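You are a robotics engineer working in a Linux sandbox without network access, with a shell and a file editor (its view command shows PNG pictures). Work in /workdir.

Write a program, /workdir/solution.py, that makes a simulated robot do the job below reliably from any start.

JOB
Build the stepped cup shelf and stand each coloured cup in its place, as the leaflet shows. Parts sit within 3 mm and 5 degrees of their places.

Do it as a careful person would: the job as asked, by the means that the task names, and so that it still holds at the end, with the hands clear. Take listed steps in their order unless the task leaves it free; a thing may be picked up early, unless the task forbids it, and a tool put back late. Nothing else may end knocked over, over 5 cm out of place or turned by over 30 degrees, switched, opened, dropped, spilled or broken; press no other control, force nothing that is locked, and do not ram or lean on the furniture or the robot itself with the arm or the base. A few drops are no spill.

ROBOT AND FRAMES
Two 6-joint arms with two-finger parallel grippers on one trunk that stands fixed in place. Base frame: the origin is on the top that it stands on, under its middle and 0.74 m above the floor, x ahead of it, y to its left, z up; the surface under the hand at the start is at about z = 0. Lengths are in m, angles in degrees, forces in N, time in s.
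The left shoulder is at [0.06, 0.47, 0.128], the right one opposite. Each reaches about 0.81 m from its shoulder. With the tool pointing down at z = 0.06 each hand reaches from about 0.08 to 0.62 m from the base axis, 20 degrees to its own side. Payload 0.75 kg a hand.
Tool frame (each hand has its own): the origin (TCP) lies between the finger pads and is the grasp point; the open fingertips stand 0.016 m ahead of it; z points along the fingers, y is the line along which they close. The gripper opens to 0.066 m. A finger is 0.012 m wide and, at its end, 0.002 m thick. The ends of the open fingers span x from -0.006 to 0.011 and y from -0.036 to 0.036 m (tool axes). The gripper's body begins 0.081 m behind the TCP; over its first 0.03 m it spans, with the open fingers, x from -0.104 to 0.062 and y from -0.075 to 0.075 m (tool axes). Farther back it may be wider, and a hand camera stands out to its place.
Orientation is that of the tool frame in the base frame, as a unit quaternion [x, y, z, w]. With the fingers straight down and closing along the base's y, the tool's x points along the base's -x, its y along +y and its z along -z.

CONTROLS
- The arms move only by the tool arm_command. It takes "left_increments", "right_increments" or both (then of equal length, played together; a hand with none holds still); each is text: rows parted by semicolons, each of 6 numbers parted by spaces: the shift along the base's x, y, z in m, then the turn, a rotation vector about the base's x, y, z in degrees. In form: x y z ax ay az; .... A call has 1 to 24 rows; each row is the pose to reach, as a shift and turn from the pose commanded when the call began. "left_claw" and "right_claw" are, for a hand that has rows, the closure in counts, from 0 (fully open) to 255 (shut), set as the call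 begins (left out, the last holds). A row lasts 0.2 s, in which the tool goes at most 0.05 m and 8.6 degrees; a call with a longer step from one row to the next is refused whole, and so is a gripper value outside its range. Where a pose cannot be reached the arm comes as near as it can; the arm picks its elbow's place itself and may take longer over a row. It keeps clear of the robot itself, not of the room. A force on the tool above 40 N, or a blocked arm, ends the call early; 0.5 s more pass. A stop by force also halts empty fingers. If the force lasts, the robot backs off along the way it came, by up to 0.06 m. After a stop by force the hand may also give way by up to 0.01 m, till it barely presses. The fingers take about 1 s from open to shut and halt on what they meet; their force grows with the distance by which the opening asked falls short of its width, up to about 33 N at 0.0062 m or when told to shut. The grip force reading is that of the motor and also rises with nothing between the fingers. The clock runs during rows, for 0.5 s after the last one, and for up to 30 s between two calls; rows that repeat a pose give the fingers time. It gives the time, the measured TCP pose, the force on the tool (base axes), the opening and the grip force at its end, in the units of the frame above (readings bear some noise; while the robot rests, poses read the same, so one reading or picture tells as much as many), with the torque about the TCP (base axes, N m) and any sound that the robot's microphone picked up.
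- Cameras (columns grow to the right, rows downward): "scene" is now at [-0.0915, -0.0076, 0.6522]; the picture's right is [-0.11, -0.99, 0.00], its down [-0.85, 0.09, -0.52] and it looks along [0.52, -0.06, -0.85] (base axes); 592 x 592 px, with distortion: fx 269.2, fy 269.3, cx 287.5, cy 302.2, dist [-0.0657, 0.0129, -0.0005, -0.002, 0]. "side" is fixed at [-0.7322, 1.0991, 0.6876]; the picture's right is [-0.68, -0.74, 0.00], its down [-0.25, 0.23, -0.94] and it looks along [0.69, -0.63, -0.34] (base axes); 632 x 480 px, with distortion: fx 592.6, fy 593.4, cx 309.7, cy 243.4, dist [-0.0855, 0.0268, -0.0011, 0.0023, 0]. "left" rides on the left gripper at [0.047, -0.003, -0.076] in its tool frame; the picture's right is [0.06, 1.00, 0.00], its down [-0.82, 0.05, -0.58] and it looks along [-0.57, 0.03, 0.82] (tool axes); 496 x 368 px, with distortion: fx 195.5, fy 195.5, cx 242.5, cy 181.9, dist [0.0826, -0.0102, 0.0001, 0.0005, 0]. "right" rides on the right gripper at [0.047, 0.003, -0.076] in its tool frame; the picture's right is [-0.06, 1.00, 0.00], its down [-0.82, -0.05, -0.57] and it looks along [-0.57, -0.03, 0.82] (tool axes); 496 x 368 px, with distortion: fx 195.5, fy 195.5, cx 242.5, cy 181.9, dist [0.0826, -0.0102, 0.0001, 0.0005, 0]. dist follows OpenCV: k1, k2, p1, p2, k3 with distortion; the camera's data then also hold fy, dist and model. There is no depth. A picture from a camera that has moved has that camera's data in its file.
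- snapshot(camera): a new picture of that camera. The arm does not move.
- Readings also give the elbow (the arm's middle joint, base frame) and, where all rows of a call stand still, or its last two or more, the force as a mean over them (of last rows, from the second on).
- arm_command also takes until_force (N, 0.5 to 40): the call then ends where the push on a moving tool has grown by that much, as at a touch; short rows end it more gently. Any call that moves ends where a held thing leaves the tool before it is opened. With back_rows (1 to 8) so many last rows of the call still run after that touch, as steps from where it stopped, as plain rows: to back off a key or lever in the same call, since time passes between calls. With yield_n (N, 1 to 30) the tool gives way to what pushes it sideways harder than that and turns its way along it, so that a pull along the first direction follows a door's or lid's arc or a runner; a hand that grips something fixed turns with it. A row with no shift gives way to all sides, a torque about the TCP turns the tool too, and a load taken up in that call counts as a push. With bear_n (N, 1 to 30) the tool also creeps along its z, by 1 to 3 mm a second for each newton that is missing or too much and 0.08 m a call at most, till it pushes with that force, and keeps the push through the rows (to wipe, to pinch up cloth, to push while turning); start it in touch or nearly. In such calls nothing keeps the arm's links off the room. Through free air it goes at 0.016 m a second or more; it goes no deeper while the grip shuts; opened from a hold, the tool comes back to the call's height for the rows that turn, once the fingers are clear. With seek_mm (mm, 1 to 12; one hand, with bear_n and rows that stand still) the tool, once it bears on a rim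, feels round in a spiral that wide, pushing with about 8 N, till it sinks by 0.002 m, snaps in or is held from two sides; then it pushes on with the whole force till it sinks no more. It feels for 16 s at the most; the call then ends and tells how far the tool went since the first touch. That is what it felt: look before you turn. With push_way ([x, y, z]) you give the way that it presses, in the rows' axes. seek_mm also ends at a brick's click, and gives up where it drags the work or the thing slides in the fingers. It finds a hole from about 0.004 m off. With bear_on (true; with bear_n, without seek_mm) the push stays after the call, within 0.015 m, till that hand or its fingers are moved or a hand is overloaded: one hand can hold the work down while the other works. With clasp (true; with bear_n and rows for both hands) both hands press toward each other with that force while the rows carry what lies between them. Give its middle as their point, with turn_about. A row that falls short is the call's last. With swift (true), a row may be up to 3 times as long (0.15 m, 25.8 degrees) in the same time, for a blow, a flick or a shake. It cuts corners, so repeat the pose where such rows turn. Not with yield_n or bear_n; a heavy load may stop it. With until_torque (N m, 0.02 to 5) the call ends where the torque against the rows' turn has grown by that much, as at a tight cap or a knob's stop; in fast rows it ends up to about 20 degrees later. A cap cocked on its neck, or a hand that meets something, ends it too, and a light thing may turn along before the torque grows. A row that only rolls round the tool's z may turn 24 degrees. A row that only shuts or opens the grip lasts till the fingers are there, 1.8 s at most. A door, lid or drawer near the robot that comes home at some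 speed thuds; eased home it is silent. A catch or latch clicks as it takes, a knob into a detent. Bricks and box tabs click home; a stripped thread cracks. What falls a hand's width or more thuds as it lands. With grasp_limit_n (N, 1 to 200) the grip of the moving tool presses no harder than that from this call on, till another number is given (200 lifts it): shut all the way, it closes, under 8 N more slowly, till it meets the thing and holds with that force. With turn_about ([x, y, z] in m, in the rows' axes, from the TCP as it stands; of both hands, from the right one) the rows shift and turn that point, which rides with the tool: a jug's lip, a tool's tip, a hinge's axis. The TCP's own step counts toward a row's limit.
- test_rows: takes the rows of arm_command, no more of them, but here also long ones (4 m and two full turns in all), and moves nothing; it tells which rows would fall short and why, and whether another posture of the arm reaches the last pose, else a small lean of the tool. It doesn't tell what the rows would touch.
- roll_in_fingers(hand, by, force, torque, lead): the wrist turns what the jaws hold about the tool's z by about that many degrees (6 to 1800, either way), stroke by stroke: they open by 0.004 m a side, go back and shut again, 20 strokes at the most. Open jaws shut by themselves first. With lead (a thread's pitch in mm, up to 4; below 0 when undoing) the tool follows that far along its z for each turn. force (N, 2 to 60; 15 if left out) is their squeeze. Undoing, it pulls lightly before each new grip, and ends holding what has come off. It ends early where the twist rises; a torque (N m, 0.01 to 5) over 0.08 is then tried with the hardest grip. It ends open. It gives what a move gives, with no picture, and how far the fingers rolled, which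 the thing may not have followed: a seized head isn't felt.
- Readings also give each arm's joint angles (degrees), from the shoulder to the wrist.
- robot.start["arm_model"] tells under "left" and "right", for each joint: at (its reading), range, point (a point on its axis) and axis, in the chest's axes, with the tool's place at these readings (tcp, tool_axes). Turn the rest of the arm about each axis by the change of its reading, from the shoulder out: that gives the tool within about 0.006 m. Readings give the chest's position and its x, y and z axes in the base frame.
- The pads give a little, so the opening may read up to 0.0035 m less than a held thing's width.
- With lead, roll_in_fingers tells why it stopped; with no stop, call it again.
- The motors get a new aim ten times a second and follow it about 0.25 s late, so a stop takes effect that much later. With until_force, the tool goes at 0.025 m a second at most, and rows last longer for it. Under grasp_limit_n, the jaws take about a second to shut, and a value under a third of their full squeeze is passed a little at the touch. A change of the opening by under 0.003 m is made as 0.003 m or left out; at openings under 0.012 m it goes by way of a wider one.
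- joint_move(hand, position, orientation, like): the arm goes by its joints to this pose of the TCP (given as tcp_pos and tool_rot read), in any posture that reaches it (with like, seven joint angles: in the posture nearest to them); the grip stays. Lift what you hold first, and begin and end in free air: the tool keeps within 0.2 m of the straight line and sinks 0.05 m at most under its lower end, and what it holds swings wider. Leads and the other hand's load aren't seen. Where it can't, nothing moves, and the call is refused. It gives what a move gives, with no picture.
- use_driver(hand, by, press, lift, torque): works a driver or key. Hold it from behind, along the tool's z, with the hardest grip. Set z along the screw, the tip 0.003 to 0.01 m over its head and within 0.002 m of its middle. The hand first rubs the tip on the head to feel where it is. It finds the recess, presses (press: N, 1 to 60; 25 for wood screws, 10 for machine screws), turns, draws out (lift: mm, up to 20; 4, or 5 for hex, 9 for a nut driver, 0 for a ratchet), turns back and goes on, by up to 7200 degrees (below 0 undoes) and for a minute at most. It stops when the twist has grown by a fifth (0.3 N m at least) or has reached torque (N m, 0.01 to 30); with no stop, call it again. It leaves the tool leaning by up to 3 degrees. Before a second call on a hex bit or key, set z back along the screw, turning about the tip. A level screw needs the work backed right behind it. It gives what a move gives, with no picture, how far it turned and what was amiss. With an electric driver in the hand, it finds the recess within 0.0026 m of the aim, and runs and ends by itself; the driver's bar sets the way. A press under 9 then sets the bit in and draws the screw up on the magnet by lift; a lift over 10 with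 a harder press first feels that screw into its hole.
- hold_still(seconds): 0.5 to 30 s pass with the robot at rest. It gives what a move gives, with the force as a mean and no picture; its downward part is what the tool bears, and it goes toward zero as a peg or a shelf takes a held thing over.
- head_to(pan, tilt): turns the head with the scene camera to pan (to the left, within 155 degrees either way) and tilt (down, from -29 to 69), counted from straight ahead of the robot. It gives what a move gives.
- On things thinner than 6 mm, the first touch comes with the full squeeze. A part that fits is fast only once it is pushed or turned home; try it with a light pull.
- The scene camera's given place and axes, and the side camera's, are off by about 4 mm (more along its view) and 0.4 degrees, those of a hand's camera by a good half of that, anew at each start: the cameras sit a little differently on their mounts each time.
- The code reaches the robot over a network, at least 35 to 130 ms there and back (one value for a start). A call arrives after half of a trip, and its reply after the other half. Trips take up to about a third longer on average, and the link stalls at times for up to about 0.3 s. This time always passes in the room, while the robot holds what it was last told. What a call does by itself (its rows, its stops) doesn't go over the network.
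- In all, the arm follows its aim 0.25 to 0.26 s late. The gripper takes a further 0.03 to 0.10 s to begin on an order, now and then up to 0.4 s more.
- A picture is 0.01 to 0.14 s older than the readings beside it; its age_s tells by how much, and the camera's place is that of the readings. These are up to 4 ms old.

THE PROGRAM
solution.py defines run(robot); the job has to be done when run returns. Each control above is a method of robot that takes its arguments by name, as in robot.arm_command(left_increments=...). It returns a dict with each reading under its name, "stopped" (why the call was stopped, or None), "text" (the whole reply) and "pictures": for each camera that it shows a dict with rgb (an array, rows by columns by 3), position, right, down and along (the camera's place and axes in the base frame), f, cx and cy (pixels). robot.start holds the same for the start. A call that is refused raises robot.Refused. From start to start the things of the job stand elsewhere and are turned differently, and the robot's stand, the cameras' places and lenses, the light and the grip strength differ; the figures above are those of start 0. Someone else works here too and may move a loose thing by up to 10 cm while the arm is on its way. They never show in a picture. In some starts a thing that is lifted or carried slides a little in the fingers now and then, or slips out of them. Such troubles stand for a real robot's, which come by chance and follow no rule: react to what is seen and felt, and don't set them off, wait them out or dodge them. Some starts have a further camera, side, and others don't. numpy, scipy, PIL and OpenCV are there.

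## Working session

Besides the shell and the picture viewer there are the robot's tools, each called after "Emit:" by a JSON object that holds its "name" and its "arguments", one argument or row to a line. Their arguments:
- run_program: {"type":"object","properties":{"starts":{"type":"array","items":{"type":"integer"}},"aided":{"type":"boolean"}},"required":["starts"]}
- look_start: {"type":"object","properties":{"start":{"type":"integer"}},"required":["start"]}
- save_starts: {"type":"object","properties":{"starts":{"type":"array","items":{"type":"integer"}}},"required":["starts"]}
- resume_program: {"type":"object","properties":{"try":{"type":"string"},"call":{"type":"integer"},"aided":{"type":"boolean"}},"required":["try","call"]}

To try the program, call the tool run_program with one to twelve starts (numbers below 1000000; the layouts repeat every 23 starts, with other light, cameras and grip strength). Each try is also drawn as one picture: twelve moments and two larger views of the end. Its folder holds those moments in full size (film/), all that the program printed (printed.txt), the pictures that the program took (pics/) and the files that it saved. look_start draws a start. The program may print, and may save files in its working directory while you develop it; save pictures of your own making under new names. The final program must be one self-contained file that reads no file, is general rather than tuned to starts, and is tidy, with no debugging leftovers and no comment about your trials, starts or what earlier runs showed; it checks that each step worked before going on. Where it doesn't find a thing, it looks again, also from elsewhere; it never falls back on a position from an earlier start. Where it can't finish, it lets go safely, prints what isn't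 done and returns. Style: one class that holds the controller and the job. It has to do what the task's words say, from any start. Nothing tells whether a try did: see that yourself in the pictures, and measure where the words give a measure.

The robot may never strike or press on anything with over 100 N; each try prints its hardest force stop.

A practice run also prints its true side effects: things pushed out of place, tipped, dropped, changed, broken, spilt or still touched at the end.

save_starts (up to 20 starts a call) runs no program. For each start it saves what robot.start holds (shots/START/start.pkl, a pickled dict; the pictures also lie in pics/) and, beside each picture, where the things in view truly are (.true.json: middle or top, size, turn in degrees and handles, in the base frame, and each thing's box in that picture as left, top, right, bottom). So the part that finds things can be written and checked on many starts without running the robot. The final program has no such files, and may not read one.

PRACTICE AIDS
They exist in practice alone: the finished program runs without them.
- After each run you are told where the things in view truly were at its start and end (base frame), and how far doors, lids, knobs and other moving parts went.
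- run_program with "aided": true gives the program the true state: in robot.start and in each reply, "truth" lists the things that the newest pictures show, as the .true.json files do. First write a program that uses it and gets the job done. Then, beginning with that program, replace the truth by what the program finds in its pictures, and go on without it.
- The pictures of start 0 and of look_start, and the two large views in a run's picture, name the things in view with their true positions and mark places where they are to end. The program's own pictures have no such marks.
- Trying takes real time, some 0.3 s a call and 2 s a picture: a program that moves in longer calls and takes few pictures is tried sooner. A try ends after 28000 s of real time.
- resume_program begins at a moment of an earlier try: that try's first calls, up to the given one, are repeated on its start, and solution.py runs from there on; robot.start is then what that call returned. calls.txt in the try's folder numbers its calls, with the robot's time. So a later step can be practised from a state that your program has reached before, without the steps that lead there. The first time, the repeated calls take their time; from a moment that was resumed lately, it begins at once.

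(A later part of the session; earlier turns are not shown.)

```bash
cd /workdir; ls; wc -l src/*; cat mk.py; cat src/a_head.py
```

```text
base.py
base2.py
cal7.pkl
core.py
crop.py
dev.py
ed.py
fing.py
fit.py
geo.py
kin.py
leaf.py
leaf2.py
lg.sh
mk.py
mm.py
mont.py
mot.py
old_experiment.py
pics
rect1.py
rp.py
runs
shots
solution.py
src
src_014
start0
t1.py
t10.py
t11.py
t12.py
t13.py
t14.py
t15.py
t16.py
t17.py
t18.py
t19.py
t2.py
t20.py
t21.py
t22.py
t23.py
t24.py
t25.py
t26.py
t3.py
t4.py
t5.py
t6.py
t7.py
t8.py
t9.py
tr.py
v
  125 src/a_head.py
   15 src/b_init.py
  213 src/c_vision.py
  168 src/d_survey.py
  259 src/e_arm.py
  122 src/f_plan.py
  274 src/g_job.py
  181 src/z_dbg.py
 1357 total
import sys,glob,base64,zlib,re
import dev
src=open('core.py').read()
if sys.argv[1:2]==['final']:
    src+=open('src/z_run.py').read()
else:
    res='None'
    if len(sys.argv)>2:
        d=glob.glob(f'runs/{sys.argv[1]}*')[0]; n=int(sys.argv[2])
        res=repr((n,base64.b64encode(zlib.compress(open(f'{d}/s{n:04d}.pkl','rb').read())).decode()))
    src+=open('src/z_dbg.py').read()+f'\nRESUME = {res}\n'
open('solution.py','w').write(src)
"""Builds the stepped cup shelf and stands the cups in their places.

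Lengths are in mm and angles in degrees; a pose is a 4 x 4 matrix in the base frame.
"""
from functools import reduce
from itertools import chain, permutations, product
from types import SimpleNamespace as Record

import cv2
import numpy as np
from numpy.linalg import inv, norm
from scipy.spatial import ConvexHull, cKDTree
from scipy.spatial.transform import Rotation

# The leaflet: what goes where along the plinth, and on which tier, in order.
STEPS = (("upright", -132, 0), ("upright", -30, 0), ("upright", 132, 0), ("white", 51, 0), ("blue", -81, 0),
         ("long", 0, 1), ("upright", -110, 1), ("upright", 20, 1), ("upright", 110, 1),
         ("green", 65, 1), ("yellow", -45, 1),
         ("medium", 0, 2), ("upright", -88, 2), ("upright", -8, 2), ("red", 65, 2),
         ("short", -48, 3), ("white", -48, 3))
TIER = 68
PLINTH_SLOTS = (-132, -30, 132)
BOARDS = {"long": (290, (-132, -110, -30, 20, 110, 132)), "medium": (246, (-110, -88, -8, 20, 110)),
          "short": (110, (-40, 40))}
CUPS = ("blue", "red", "green", "yellow", "white")
CUP_PROFILE = ((10.5, -15.5), (13.0, -9.5), (17.5, -1.5), (20.3, 8.5), (22, 14.7))
RIM = 3
PLAIN, DARK, COLOURED = range(3)

# The mix of the red, green and blue shares that tells a material from its surroundings,
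# and by how much it exceeds the table's.
TINTS = {"wood": ((1, -2, 1), 0.13), "white": ((-1, -1, 2), 0.3), "blue": ((-1, -1, 2), 0.9),
         "green": ((-2, 2, 0), 0.55), "yellow": ((1, 1, -2), 0.35), "red": ((2, -2, 0), 0.9)}

# The arm: each joint's link and axis, its range with a margin, and the lag that friction causes.
LINKS = (((0, 0, 0), 2), ((0, 0, 0), 1), ((59.55, 0, 300), 1), ((0, 0, 200), 2), ((0, 0, 100), 1), ((0, 0, 199.8), 2))
JOINT_RANGE = np.array([(-150, 150), (-90, 70), (36, 168), (-110, 110), (15, 122), (-172, 172)]).T
FRICTION = np.array([0.22, 0.65, 0.5, 0.2, 0.18, 0.3])
OPENING = 66
HOVER = 50
CUP_GRIP = 14
SITE_X, SITE_Y = (160, 180, 200), 40
PARKING = (280, 480, 300)
# Height, lean and roll of the hand for a look at the whole shelf.
VIEWPOINTS = ((220, 35, 0), (160, 15, 50), (130, 25, -40))
# Shifts and turns with which a part is offered to its joint, one after another.
OFFERS = ((0, 0, 0), (0, 0, 0), (0, -2, 0), (0, 2, 0), (2, 0, 0), (-2, 0, 0), (0, 0, 0.7), (0, 0, -0.7),
          (2, 2, 0), (-2, -2, 0), (2, -2, 0), (-2, 2, 0), (0, 3.8, 0), (0, -3.8, 0))
# How far the joints' readings and the hand's seat on the wrist may be off,
# and by how much that may change from one picture to the next.
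ARM_DOUBT = (0.7, 0.6, 0.6, 2.5, 2.5, 2.5, 0.6, 0.6, 0.8, 0.25, 0.25, 0.1)
ARM_DRIFT = (0.015, 0.025, 0.025, 0.025, 0.025, 0.03, 0.15, 0.15, 0.15, 0.02, 0.02, 0.02)

# One finger, from the plane of its pad outward: what it may hide, and the outline of its tip.
FINGER_SHADE = (((-8, -1, 19), (8, -1, 19), (8, 4, 19), (-8, 4, 19), (22, -1, -45), (22, 42, -45),
                 (-20, -1, -45), (-20, 42, -45), (-20, 2, -75), (-20, 40, -75)),
                ((30, 3, -52), (30, 30, -52), (26, 3, -43), (26, 30, -43), (30, 3, -62), (30, 30, -62),
                 (0, 3, -78), (0, 32, -78), (0, 3, -43), (0, 30, -43)))
FINGER_BODY = ((-3, 9, 2, 16), (-7, 12, 11, 1), (-13, 16, 23, -20), (-20, 22, 38, -45), (-20, 30, 42, -65))
FINGER_TIP = ((9, 22.5, -5), (8.4, 0, 16), (-2.2, 0, 16), (-9, 1.85, -5))

# The map of the table.
CELL = 3
MAP_X, MAP_Y = np.meshgrid(np.arange(-90, 750, CELL), np.arange(-840, 660, CELL), indexing="ij")


def pose(x=0, y=0, z=0, rx=0, ry=0, rz=0):
    """The pose with this shift and this rotation vector."""
    matrix = np.eye(4)
    matrix[:3, :3] = cv2.Rodrigues(np.radians([rx, ry, rz]))[0]
    matrix[:3, 3] = x, y, z
    return matrix


def numbers(matrix):
    """The shift and the rotation vector of a pose."""
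    return np.r_[matrix[:3, 3], Rotation.from_matrix(matrix[:3, :3]).as_rotvec(degrees=True)]


def moved(matrix, points):
    return np.asarray(points) @ matrix[:3, :3].T + matrix[:3, 3]


def heading(matrix):
    return np.degrees(np.arctan2(matrix[1, 0], matrix[0, 0]))


def upright_at(matrix, z):
    """The pose without its tilt, at this height."""
    return pose(*matrix[:2, 3], z, rz=heading(matrix))


def between(start, end, shift, turn):
    """Poses along the straight way from one pose to another, no more than this shift and turn apart."""
    way, spin = (end - start)[:3, 3], numbers(inv(start) @ end)[3:]
    count = 1 + int(max(norm(way) / shift, norm(spin) / turn))
    return [pose(*way * share) @ start @ pose(0, 0, 0, *spin * share) for share in np.arange(1, count + 1) / count]


def grid(*ranges):
    return np.array(list(product(*ranges)), float)


def ring(radius, z, count=12):
    angle = np.linspace(0, 2 * np.pi, count, endpoint=False)
    return np.c_[radius * np.cos(angle), radius * np.sin(angle), np.full(count, z)]


def drum(radius, height):
    return np.vstack([ring(radius, 0), ring(radius, height)])


def solid(points):
    """The planes that bound the convex hull of the points."""
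    return np.unique(ConvexHull(points).equations.round(5), axis=0)


# Points on the gripper's body, in the tool's frame, and on the forearm.
GRIPPER_BODY = np.vstack([grid(np.linspace(-45, 62, 8), np.linspace(-75, 75, 7), (-81,)),
                          grid(np.linspace(-104, 62, 7), (-45, -15, 15, 45), (-85, -111)),
                          grid((-104, -45, 10, 70), (-55, 0, 55), (-150,)), ring(45, -200, 8)])
FOREARM = np.vstack([ring(38, z, 8) for z in (100, 50, 0, -60, -120)])


class ShelfBuilder:
```

```bash
cd /workdir; cat src/b_init.py src/c_vision.py
```

```text
    """Looks, plans and moves the two arms till the shelf stands."""

    def __init__(self, robot):
        self.robot = robot
        self.shapes = self.make_shapes()
        self.arms = [self.make_arm("left", 1), self.make_arm("right", -1)]
        self.plinth = Record(kind="plinth", state="built", pose=pose(z=12), step=None)
        self.parts = [Record(kind=kind, state="fixed", pose=pose(x, y), step=None)
                      for kind, x, y in (("post", 0, 0), ("foot", 60, 470), ("foot", 60, -470))]
        self.walls = np.zeros((0, 3))
        self.shelf_lost = False
        self.table = self.bare = self.clutter = self.site = None
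        # The uncertainty of both arms' offsets and of the shelf's shift and turn.
        self.covariance = np.diag(np.r_[ARM_DOUBT, ARM_DOUBT, 8, 8, 1.5] ** 2)

    # ------------------------------------------------------------------ shapes

    @staticmethod
    def shape(material, solids, lines=(), rings=()):
        """A model: convex solids, and points on its edges.

        A line is (start, end, what lies to its left); a ring is (pose, radius, what lies inside, slope
        of the wall), where a ring with a slope counts only where the wall turns out of sight.
        """
        rows = []
        for start, end, mark in lines:
            span = np.subtract(end, start)
            for share in np.linspace(1.5 / norm(span), 1 - 1.5 / norm(span), int(norm(span)) - 2):
                rows.append([*(start + share * span), *(span / norm(span)), 0, 0, 0, mark])
        for frame, radius, mark, slope in rings:
            for out in ring(1, 0, 96):
                wall = np.zeros(3) if slope is None else (out - [0, 0, slope]) / np.hypot(1, slope)
                rows.append([*moved(frame, radius * out), *frame[:3, :3] @ [-out[1], out[0], 0], *wall, mark])
        rows = np.reshape(rows, (-1, 10))
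        corners = np.vstack([*solids, rows[:, :3]])
        return Record(material=material, pieces=solids, solids=[solid(piece) for piece in solids],
                      points=rows[:, :3], tangents=rows[:, 3:6], walls=rows[:, 6:9], marks=rows[:, 9],
                      radius=norm(corners, axis=1).max(), height=np.ptp(corners[:, 2]))

    def wooden(self, boxes, slots=(), rings=()):
        """A model of boxes (length, width, bottom, top) with slots (x, z of the face)."""
        solids = [grid((-a / 2, a / 2), (-b / 2, b / 2), (low, high)) for a, b, low, high in boxes]
        lines = [(c[i], c[i | bit], PLAIN) for c in solids for i in range(8) for bit in (1, 2, 4) if not i & bit]
        for x, z in slots:
            mouth = grid((x - 4.5, x + 4.5), (-15.5, 15.5), (z,))[[0, 2, 3, 1]][::np.sign(z)]
            lines += [(mouth[i - 1], mouth[i], DARK) for i in range(4)]
        return self.shape("wood", solids, lines, rings)

    def make_shapes(self):
        shapes = {kind: self.wooden([(length, 58, -6, 6)], list(product(slots, (-6, 6))))
                  for kind, (length, slots) in BOARDS.items()}
        shapes["plinth"] = self.wooden([(310, 104, -12, -2), (300, 94, -2, 12)], [(x, 12) for x in PLINTH_SLOTS])
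        shapes["upright"] = self.wooden([(12, 58, -28, 28), (8, 30, 28, 38), (8, 30, -38, -28)],
                                        rings=[(pose(x, ry=90), 16.5, PLAIN, None) for x in (-6, 6)])
        radii, heights = np.array(CUP_PROFILE).T
        levels = np.linspace(heights[0], heights[-1], 17)
        wall = np.interp(levels, heights, radii)
        rings = [(pose(z=z), radius, PLAIN, slope) for z, radius, slope in zip(levels, wall, np.gradient(wall, levels))]
        rings += [(pose(z=heights[-1]), radii[-1], COLOURED, None), (pose(z=heights[-1]), radii[-1] - RIM, DARK, None)]
        bowl = np.vstack([ring(radius, z, 24) for radius, z in CUP_PROFILE])
        shapes.update({colour: self.shape(colour, [bowl], rings=rings) for colour in CUPS})
        tips = [(np.add(FINGER_TIP, (0, OPENING / 2, 0)) * (1, side, 1))[::side] for side in (1, -1)]
        shapes["fingers"] = self.shape(None, [], [(tip[i], tip[i + 1], DARK) for tip in tips for i in range(3)])
        sheet = np.array([(0, -210, 0), (0, 210, 0), (145, 210, 262), (145, -210, 262)])
        shapes["leaflet"] = self.shape("white", [np.vstack([sheet, grid((160,), (-210, 210), (0, 262))])],
                                       [(sheet[i - 1], sheet[i], PLAIN) for i in range(4)])
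        shapes["rack"] = self.shape(None, [grid((-102, 102), (-87, 87), (-8, 8))])
        shapes["post"] = self.shape(None, [drum(54, 10), np.vstack([drum(36, 70), ring(30, 450) - (105, 0, 0)])])
        shapes["foot"] = self.shape(None, [drum(108, 20), drum(64, 85), drum(40, 150)])
        return shapes

    # ------------------------------------------------------------------ pictures

    @staticmethod
    def make_view(picture):
        image = cv2.GaussianBlur(picture["rgb"].astype(np.float32), (0, 0), 0.7)
        eye = pose(*np.multiply(picture["position"], 1000))
        eye[:3, :3] = Rotation.from_matrix(np.c_[picture["right"], picture["down"], picture["along"]]).as_matrix()
        lens = [[picture["f"], 0, picture["cx"]], [0, picture.get("fy", picture["f"]), picture["cy"]], [0, 0, 1]]
        return Record(image=image, eye=eye, lens=np.array(lens), dist=np.array(picture.get("dist", [0] * 5), float),
                      slopes=[cv2.Sobel(image, -1, dx, 1 - dx, scale=0.125) for dx in (1, 0)],
                      free=np.pad(np.ones(np.subtract(image.shape[:2], 6), np.uint8), 3))

    @staticmethod
    def project(view, points):
        seen = moved(inv(view.eye), points)
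        x, y = (seen[:, :2] / np.maximum(seen[:, 2:], 1e-3)).T
        r2 = np.minimum(x * x + y * y, 3)
        k1, k2, p1, p2, k3 = view.dist
        gain = 1 + r2 * (k1 + r2 * (k2 + r2 * k3))
        bent = np.c_[x * gain + 2 * p1 * x * y + p2 * (r2 + 2 * x * x), y * gain + 2 * p2 * x * y + p1 * (r2 + 2 * y * y)]
        return np.clip(bent @ view.lens[:2, :2] + view.lens[:2, 2], -1e4, 1e4)

    @staticmethod
    def rays(view, pixels):
        flat = cv2.undistortPoints(pixels.reshape(-1, 1, 2), view.lens, view.dist)[:, 0]
        return np.c_[flat, np.ones(len(flat))] @ view.eye[:3, :3].T

    @staticmethod
    def sample(image, pixels):
        return cv2.remap(image, pixels.astype(np.float32), None, cv2.INTER_LINEAR)

    def cover(self, view, mask, points):
        """Clears the mask where the convex hull of the points shows."""
        seen = moved(inv(view.eye), points)
        corners = np.asarray(points)[ConvexHull(seen[:, :2] / np.maximum(seen[:, 2:], 1)).vertices]
        border = np.vstack(np.linspace(corners, np.roll(corners, -1, 0), 10, axis=1))
        cv2.fillPoly(mask, [self.project(view, border).round().astype(np.int32)], 0)

    def first_hit(self, origin, rays, parts, places, shrink=0.0):
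        """How far each ray goes till it meets a part, and that part's index (-1 for none)."""
        reach, index = np.full(len(rays), np.inf), np.full(len(rays), -1)
        units = rays / norm(rays, axis=1)[:, None]
        for i, (part, place) in enumerate(zip(parts, places)):
            shape, offset = self.shapes[part.kind], place[:3, 3] - origin
            near = np.flatnonzero(offset @ offset - (units @ offset) ** 2 < (shape.radius + 2) ** 2)
            for planes in shape.solids:
                normals = planes[:, :3] @ place[:3, :3].T
                rate = rays[near] @ normals.T + 1e-12
                cross = (normals @ offset - planes[:, 3] - shrink) / rate
                enter = np.where(rate < 0, cross, 0).max(1)
                hit = (enter < np.where(rate > 0, cross, np.inf).min(1)) & (enter < reach[near])
                reach[near[hit]], index[near[hit]] = enter[hit], i
        return reach, index

    def outline(self, view, parts, places, others):
        """The points of the parts' edges that ought to show, about four pixels apart."""
        origin, rows = view.eye[:3, 3], []
        for i, (part, place) in enumerate(zip(parts, places)):
            shape = self.shapes[part.kind]
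            points = moved(place, shape.points)
            pixels, sight = self.project(view, points), points - origin
            # A glazed wall that faces downward mirrors the table and shows no edge.
            walls = shape.walls @ place[:3, :3].T
            shown = (np.abs((walls * sight).sum(1)) < 0.07 * norm(sight, axis=1)) & (walls[:, 2] > -0.1)
            k = np.flatnonzero(shown & (self.sample(view.free, pixels[None])[0] > 0) & (sight @ view.eye[:3, 2] > 20))
            along = self.project(view, points[k] + shape.tangents[k] @ place[:3, :3].T) - pixels[k]
            step = norm(along, axis=1) + 1e-9
            keep = np.diff(np.r_[0, np.cumsum(step)] // 4) > 0
            rows.append(np.c_[points[k], pixels[k], along[:, ::-1] * (1, -1) / step[:, None],
                              np.full(len(k), i), shape.marks[k]][keep])
        parts, places, rows = [*parts, *others], [*places, *(part.pose for part in others)], np.vstack(rows)
        rows = rows[self.first_hit(origin, rows[:, :3] - origin, parts, places, 0.3)[0] > 1]
        if len(rows) < 8:
            return None
        edge = Record(points=rows[:, :3], pixels=rows[:, 3:5], normals=rows[:, 5:7], part=rows[:, 7].astype(int),
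                      dark=rows[:, 8] == DARK, weight=np.ones(len(rows)))
        materials = np.array([str(self.shapes[part.kind].material) for part in parts] + [""])
        sides = [materials[self.first_hit(origin, self.rays(view, edge.pixels + side * edge.normals), parts, places)[1]]
                 == materials[edge.part] for side in (0.7, -0.7)]
        tints = np.array([TINTS[name][0] if name in TINTS else (0, 0, 0) for name in materials])
        edge.tint = tints[edge.part] * np.where(rows[:, 8] == COLOURED, 1, sides[0].astype(int) - sides[1])[:, None]
        # Edges that lie side by side blur into one and count for less.
        i, j = cKDTree(edge.pixels).query_pairs(3.6, output_type="ndarray").T
        apart = np.abs(((edge.pixels[i] - edge.pixels[j]) * edge.normals[i]).sum(1))
        crowded = (np.abs((edge.normals[i] * edge.normals[j]).sum(1)) > 0.9) & (apart > 0.5) & (apart < 2.8)
        edge.weight[i[crowded]] = edge.weight[j[crowded]] = 0.3
        return edge

    def edge_candidates(self, view, edge, reach):
        """For each outline point the five likeliest edges along its normal: offsets and strengths."""
        offsets = np.arange(-reach - 2.0, reach + 3)
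        normal = edge.normals[:, None]
        pixels = edge.pixels[:, None] + offsets[:, None] * normal
        colour, dx, dy = (sum(self.sample(layer, pixels + k * normal[..., ::-1] * (1, -1)) for k in (-1.2, 0, 1.2)) / 3
                          for layer in (view.image, *view.slopes))
        across = norm(dx * normal[..., :1] + dy * normal[..., 1:], axis=2)
        along = norm(dx * normal[..., 1:] - dy * normal[..., :1], axis=2)[:, 2:-2]
        before, peak, after = across[:, 1:-3], across[:, 2:-2], across[:, 3:-1]
        strength = np.maximum(peak - along - 0.8, 0) / (colour[:, 2:-2].mean(2) + 25)
        strength /= strength + 0.05
        tint = (colour * edge.tint[:, None]).sum(2) / (colour.sum(2) + 30)
        light = np.log(colour[..., 0] + 10)
        by_tint = np.clip(0.3 + (tint[:, 4:] - tint[:, :-4]) / 0.08, 0.1, 1)
        by_shade = np.clip(0.4 - (light[:, 4:] - light[:, :-4]) / 0.2, 0.15, 1)
        strength *= np.where(edge.tint.any(1)[:, None], by_tint, np.where(edge.dark[:, None], by_shade, 0.8))
        strength *= (peak >= before) & (peak > after) & (self.sample(view.free, pixels[:, 2:-2]) > 0)
        found = offsets[2:-2] + 0.5 * (before - after) / np.minimum(before - 2 * peak + after, -1e-6)
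        best = np.argsort(-strength, axis=1)[:, :5]
        return np.take_along_axis(found, best, 1), np.take_along_axis(strength, best, 1) * edge.weight[:, None]

    def fit(self, view, parts, blocks, ignored=()):
        """Moves the parts' models, as one body, onto the picture's edges.

        A block (frame, root) is a way in which they may move: a shift and a turn in that frame,
        which is the root times a vector of independent unknowns of unit spread.
        """
        def motions(state):
            return [frame @ pose(*root @ state) @ inv(frame) for frame, root in blocks]

        def places(state):
            return [reduce(np.matmul, motions(state)) @ part.pose for part in parts]

        state, random = np.zeros(blocks[0][1].shape[1]), np.random.default_rng(0)
        # The points of one edge err alike, so in the end each is trusted only a little.
        for stage, (widest, trust) in enumerate(((30, 1), (6, 0.4), (3, 0.15))):
            edge = self.outline(view, parts, places(state), self.without(*parts, *ignored))
            if edge is None:
                return Record(match=0, score=0, count=0, edge=None)
            pull = np.stack([((self.project(view, edge.points + 0.1 * axis) - edge.pixels) * edge.normals).sum(1) * 10
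                             for axis in np.eye(3)], 1)
            slope = sum(np.c_[pull @ frame[:3, :3], np.radians(np.cross(edge.points - frame[:3, 3], pull))
                              @ frame[:3, :3]] @ root for frame, root in blocks)
            reach = int(np.clip(2.5 * np.percentile(norm(slope, axis=1), 80), 3, widest))
            found, strength = self.edge_candidates(view, edge, reach)
            tries = np.tile(state, (1 if stage else 20 + 3 * reach, 1))
            tries[1:] += random.normal(size=tries[1:].shape) * random.uniform(0.3, 1.5, (len(tries) - 1, 1))
            for width in np.geomspace(max(reach / 3.5, 1), 0.7, 6 if stage else 10):
                votes = strength * np.exp(-0.5 * ((found - ((tries - state) @ slope.T)[..., None]) / width) ** 2)
                aim, weight = (votes * found).sum(2) / (votes.sum(2) + 1e-9), trust * votes.max(2) / width ** 2
                certainty = slope.T * weight[:, None] @ slope + np.eye(len(state))
                tries = np.linalg.solve(certainty, ((weight * (aim + slope @ state)) @ slope)[..., None])[..., 0]
            votes = (strength * np.exp(-0.5 * (found - ((tries - state) @ slope.T)[..., None]) ** 2)).max(2)
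            scores = votes.sum(1) - 0.5 * (tries ** 2).sum(1)
            best = scores.argmax()
            state = tries[best]
        # A model that has slid along its long edges still matches those: the worst direction counts.
        edge.votes, telling = votes[best], (pull / norm(pull, axis=1)[:, None] @ ring(1, 0, 16).T) ** 2
        return Record(edge=edge, state=state, spread=inv(certainty[best]), motions=motions(state), places=places(state),
                      score=scores[best], count=edge.weight.sum(),
                      match=((edge.votes @ telling + 0.3) / (edge.weight @ telling + 1)).min())

    def refit(self, view, parts, doubt, ignored=(), frame=None):
        """Fits parts whose pose is known but for these six standard deviations."""
        if frame is None:
            frame = pose(*np.mean([part.pose[:3, 3] for part in parts], 0))
        return self.fit(view, parts, [(frame, np.diag(doubt))], ignored)
```

```bash
cd /workdir; cat src/d_survey.py
```

```text
    # ------------------------------------------------------------------ finding things

    def without(self, *parts):
        return [other for other in self.parts if all(other is not part for part in parts)]

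    def those(self, *states):
        return [part for part in self.parts if part.state in states]

    def on_map(self, view, layer, level):
        """A layer of the picture as seen from above, for things at this height."""
        cells = np.c_[MAP_X.ravel(), MAP_Y.ravel(), np.full(MAP_X.size, level)]
        return self.sample(layer, self.project(view, cells).reshape(*MAP_X.shape, 2))

    def unexplained(self, view, parts):
        """The pixels in which none of these parts shows."""
        mask = view.free.copy()
        for part in parts:
            for piece in self.shapes[part.kind].pieces:
                self.cover(view, mask, moved(part.pose, piece))
        return mask

    def tint(self, view, material):
        """How much each pixel differs from the table toward the material, from 0 to 1."""
        shown = self.on_map(view, view.free, 0) > 0
        middle = shown & (np.hypot(MAP_X - 250, MAP_Y / 2) < 260)
        table = np.median(self.on_map(view, view.image, 0)[middle if middle.sum() > 5000 else shown], 0)
        (mix, excess), light = TINTS[material], view.image.sum(2)
        tint = np.clip((view.image @ np.float32(mix) / (light + 30) - table @ mix / (table.sum() + 30)) / excess, 0, 1)
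        return tint * np.clip(4 * light / table.sum() - 1.4, 0, 1) if material == "white" else tint

    def search(self, view, group, turns, known):
        """The likeliest shifts and turns on the table for a group of parts, given as it would rest at the origin."""
        level, eye = group[0].pose[2, 3], view.eye[:3, 3]
        like = np.where(self.unexplained(view, known), self.tint(view, self.shapes[group[0].kind].material), 0.25)
        evidence = np.float32(self.on_map(view, like - 0.25, level) - 0.25) * self.table
        size = max(self.shapes[part.kind].radius + norm(part.pose[:2, 3]) for part in group)
        half = int(size / CELL) + 10

        def template(near, turn):
            inside = np.zeros((2 * half + 1,) * 2, np.float32)
            for part in group:
                for piece in self.shapes[part.kind].pieces:
                    sight = moved(pose(*near, rz=turn) @ part.pose, piece) - eye
                    flat = (eye[:2] + sight[:, :2] * (level - eye[2]) / sight[:, 2:] - near) / CELL + half
                    cv2.fillConvexPoly(inside, cv2.convexHull(flat[:, ::-1].round().astype(np.int32)), 1)
            around = cv2.dilate(inside, np.ones((7, 7))) - inside
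            return inside / inside.sum() - 0.7 * around / around.sum()

        def best_turns(near):
            """For every cell the best score and its turn, with the parts seen as they would be at this spot."""
            scores = np.array([cv2.filter2D(evidence, -1, template(near, turn), borderType=cv2.BORDER_CONSTANT)
                               for turn in turns])
            return (scores.max(0) + 0.15) * self.table, np.take(turns, scores.argmax(0))

        rough, found = best_turns(eye[:2] + (0.6 * eye[2], 0))[0], []
        while len(found) < 4 and rough.max() > max([0.1] + [0.6 * score for score, _ in found]):
            near = MAP_X.flat[rough.argmax()], MAP_Y.flat[rough.argmax()]
            nearby = np.hypot(MAP_X - near[0], MAP_Y - near[1]) < max(35, 0.7 * size)
            rough[nearby] = 0
            scores, turned = best_turns(near)
            cell = (scores * nearby).argmax()
            found.append((scores.flat[cell], pose(MAP_X.flat[cell], MAP_Y.flat[cell], rz=turned.flat[cell])))
        return found

    def measure(self, view, part, doubt, ignored=()):
        """Fits a part; one whose slots tell its ends apart is tried both ways round."""
        def slots(result):
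            edge = result.edge
            return edge.votes[edge.dark].sum() - 0.3 * edge.weight[edge.dark].sum() if edge else 0

        turns = (0, 180) if part.kind in ("plinth", "long", "medium") else (0,)
        results = [self.refit(view, [Record(kind=part.kind, pose=part.pose @ pose(rz=turn))], doubt, [part, *ignored])
                   for turn in turns]
        self.note2 = [(round(float(r.score), 1), round(float(slots(r)), 1), round(float(r.match), 2)) for r in results]
        return max(results, key=lambda result: result.score + 2 * slots(result))

    def locate(self, view, group, rests):
        """Looks anywhere on the table for a group of parts that would rest at the origin in these poses."""
        def models(place):
            return [Record(kind=part.kind, pose=place @ rest) for part, rest in zip(group, rests)]

        kind = group[0].kind
        turns = range(-30, 31, 4) if kind == "leaflet" else range(0, 180 if len(group) in (1, 8) else 360, 4)
        turns = (0,) if kind in CUPS else turns
        doubt = (5, 5, 6, 4, 4, 3) if kind in BOARDS else (15, 15, 6, 0.4, 2, 6) if kind == "leaflet" else (5, 5, 3, 0.4, 0.4, 3)
        found = []
        for score, place in self.search(view, models(pose()), turns, self.without(*group)):
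            result = (self.refit(view, models(place), doubt, group) if group[1:]
                      else self.measure(view, models(place)[0], doubt, group))
            found.append((score + result.match, score, result))
        self.note = [(round(float(s), 2), round(float(r.match), 2)) for _, s, r in sorted(found, key=lambda f: -f[0])]
        _, score, result = max(found, key=lambda entry: entry[0], default=(0, 0, None))
        if score < 0.2 or result.match < 0.15:
            return False
        for part, place in zip(group, result.places):
            part.pose = place
        self.parts = self.without(*group) + group
        return True

    def find_table(self, view):
        """Finds the table's far and right edges, beyond which walls may stand."""
        red, green, blue = np.moveaxis(self.on_map(view, view.image / (view.image.sum(2)[..., None] + 30), 0), 2, 0)
        bare = np.uint8((green - blue > 0.085) & (red + blue < 2 * green - 0.04))
        _, labels, stats, _ = cv2.connectedComponentsWithStats(cv2.morphologyEx(bare, cv2.MORPH_OPEN, np.ones((9, 9))))
        top = labels == 1 + stats[1:, cv2.CC_STAT_AREA].argmax()
        sides = ConvexHull(np.c_[MAP_X[top], MAP_Y[top]]).equations
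        self.walls = sides[sides[:, 0] - sides[:, 1] > 0.5]
        self.table = (np.stack([MAP_X, MAP_Y], 2) @ self.walls[:, :2].T + self.walls[:, 2]).max(2) < 0

    def find_clutter(self, view):
        """Maps what else lies on the table, and where it is known to be bare."""
        light = np.log(self.on_map(view, view.image.sum(2), 0) + 30)
        marks = np.abs(light - cv2.GaussianBlur(light, (0, 0), 2)) > 0.075

        def shown(parts):
            return cv2.erode(self.on_map(view, self.unexplained(view, parts), 0), np.ones((9, 9))) > 0

        self.clutter = marks & shown(self.parts)
        # A board may lie on battens, which then stick out from under it.
        _, heaps = cv2.connectedComponents(np.uint8(~shown([part for part in self.parts if part.kind in BOARDS])))
        propped = np.isin(heaps, heaps[cv2.dilate(np.uint8(self.clutter), np.ones((5, 5))) > 0]) & (heaps > 0)
        self.bare = self.table & ~self.clutter & ~propped & shown(self.those("fixed", "racked"))

    def scene_view(self):
        for arm in self.arms:
            self.park(arm)
        return self.mask_arms(self.make_view(self.robot.snapshot(camera="scene")["pictures"]["scene"]))

    def mask_arms(self, view):
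        for arm in self.arms:
            joints = [frame[:3, 3] for frame in self.frames(arm, arm.joints)]
            for start, end in zip(joints[1:], joints[2:]):
                self.cover(view, view.free, np.vstack([point + grid(*[(-30, 30)] * 3) for point in (start, end)]))
        return view

    def overviews(self):
        """Pictures of the table: from the head, then from the hands at several places."""
        yield self.scene_view()
        for x, y in ((330, 300), (330, -300), (300, 100), (300, -100), (100, 250), (100, -250), (380, 450), (380, -450)):
            arm = self.arms[y < 0]
            self.travel(arm, pose(x, y, 310, rz=np.degrees(np.arctan2(y - arm.shoulder[1, 3], x - 60))) @ pose(ry=155))
            yield self.look(arm)

    def survey(self):
        """Finds the leaflet and all parts, the largest first."""
        def group(kind, state, places):
            return [Record(kind=kind, state=state, pose=pose(*place), step=None) for place in places]

        wanted = [group("leaflet", "fixed", [(0, 0, 0)]), [self.plinth], group("long", "loose", [(0, 0, 12)]),
                  group("upright", "racked", grid((-75, -25, 25, 75), (-44, 44), (44,))),
                  *(group(kind, "loose", [(0, 0, 12)]) for kind in ("medium", "short")),
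                  *(group(kind, "loose", [(0, 0, 15.5)]) for kind in (*CUPS, "white"))]
        self.robot.head_to(pan=-8, tilt=55)
        first = None
        for view in self.overviews():
            if first is None:
                first = view
                self.find_table(view)
            wanted = [parts for parts in wanted if not self.locate(view, parts, [part.pose for part in parts])]
            if all(parts[0].kind == "leaflet" for parts in wanted):
                break
        else:
            raise RuntimeError("cannot find: " + ", ".join(parts[0].kind for parts in wanted))
        rack = self.those("racked")[0].pose @ pose(75, 44, -36)
        self.parts.append(Record(kind="rack", state="fixed", pose=rack, step=None))
        self.find_clutter(first)
        self.plinth.pose = upright_at(self.plinth.pose, 12)
```

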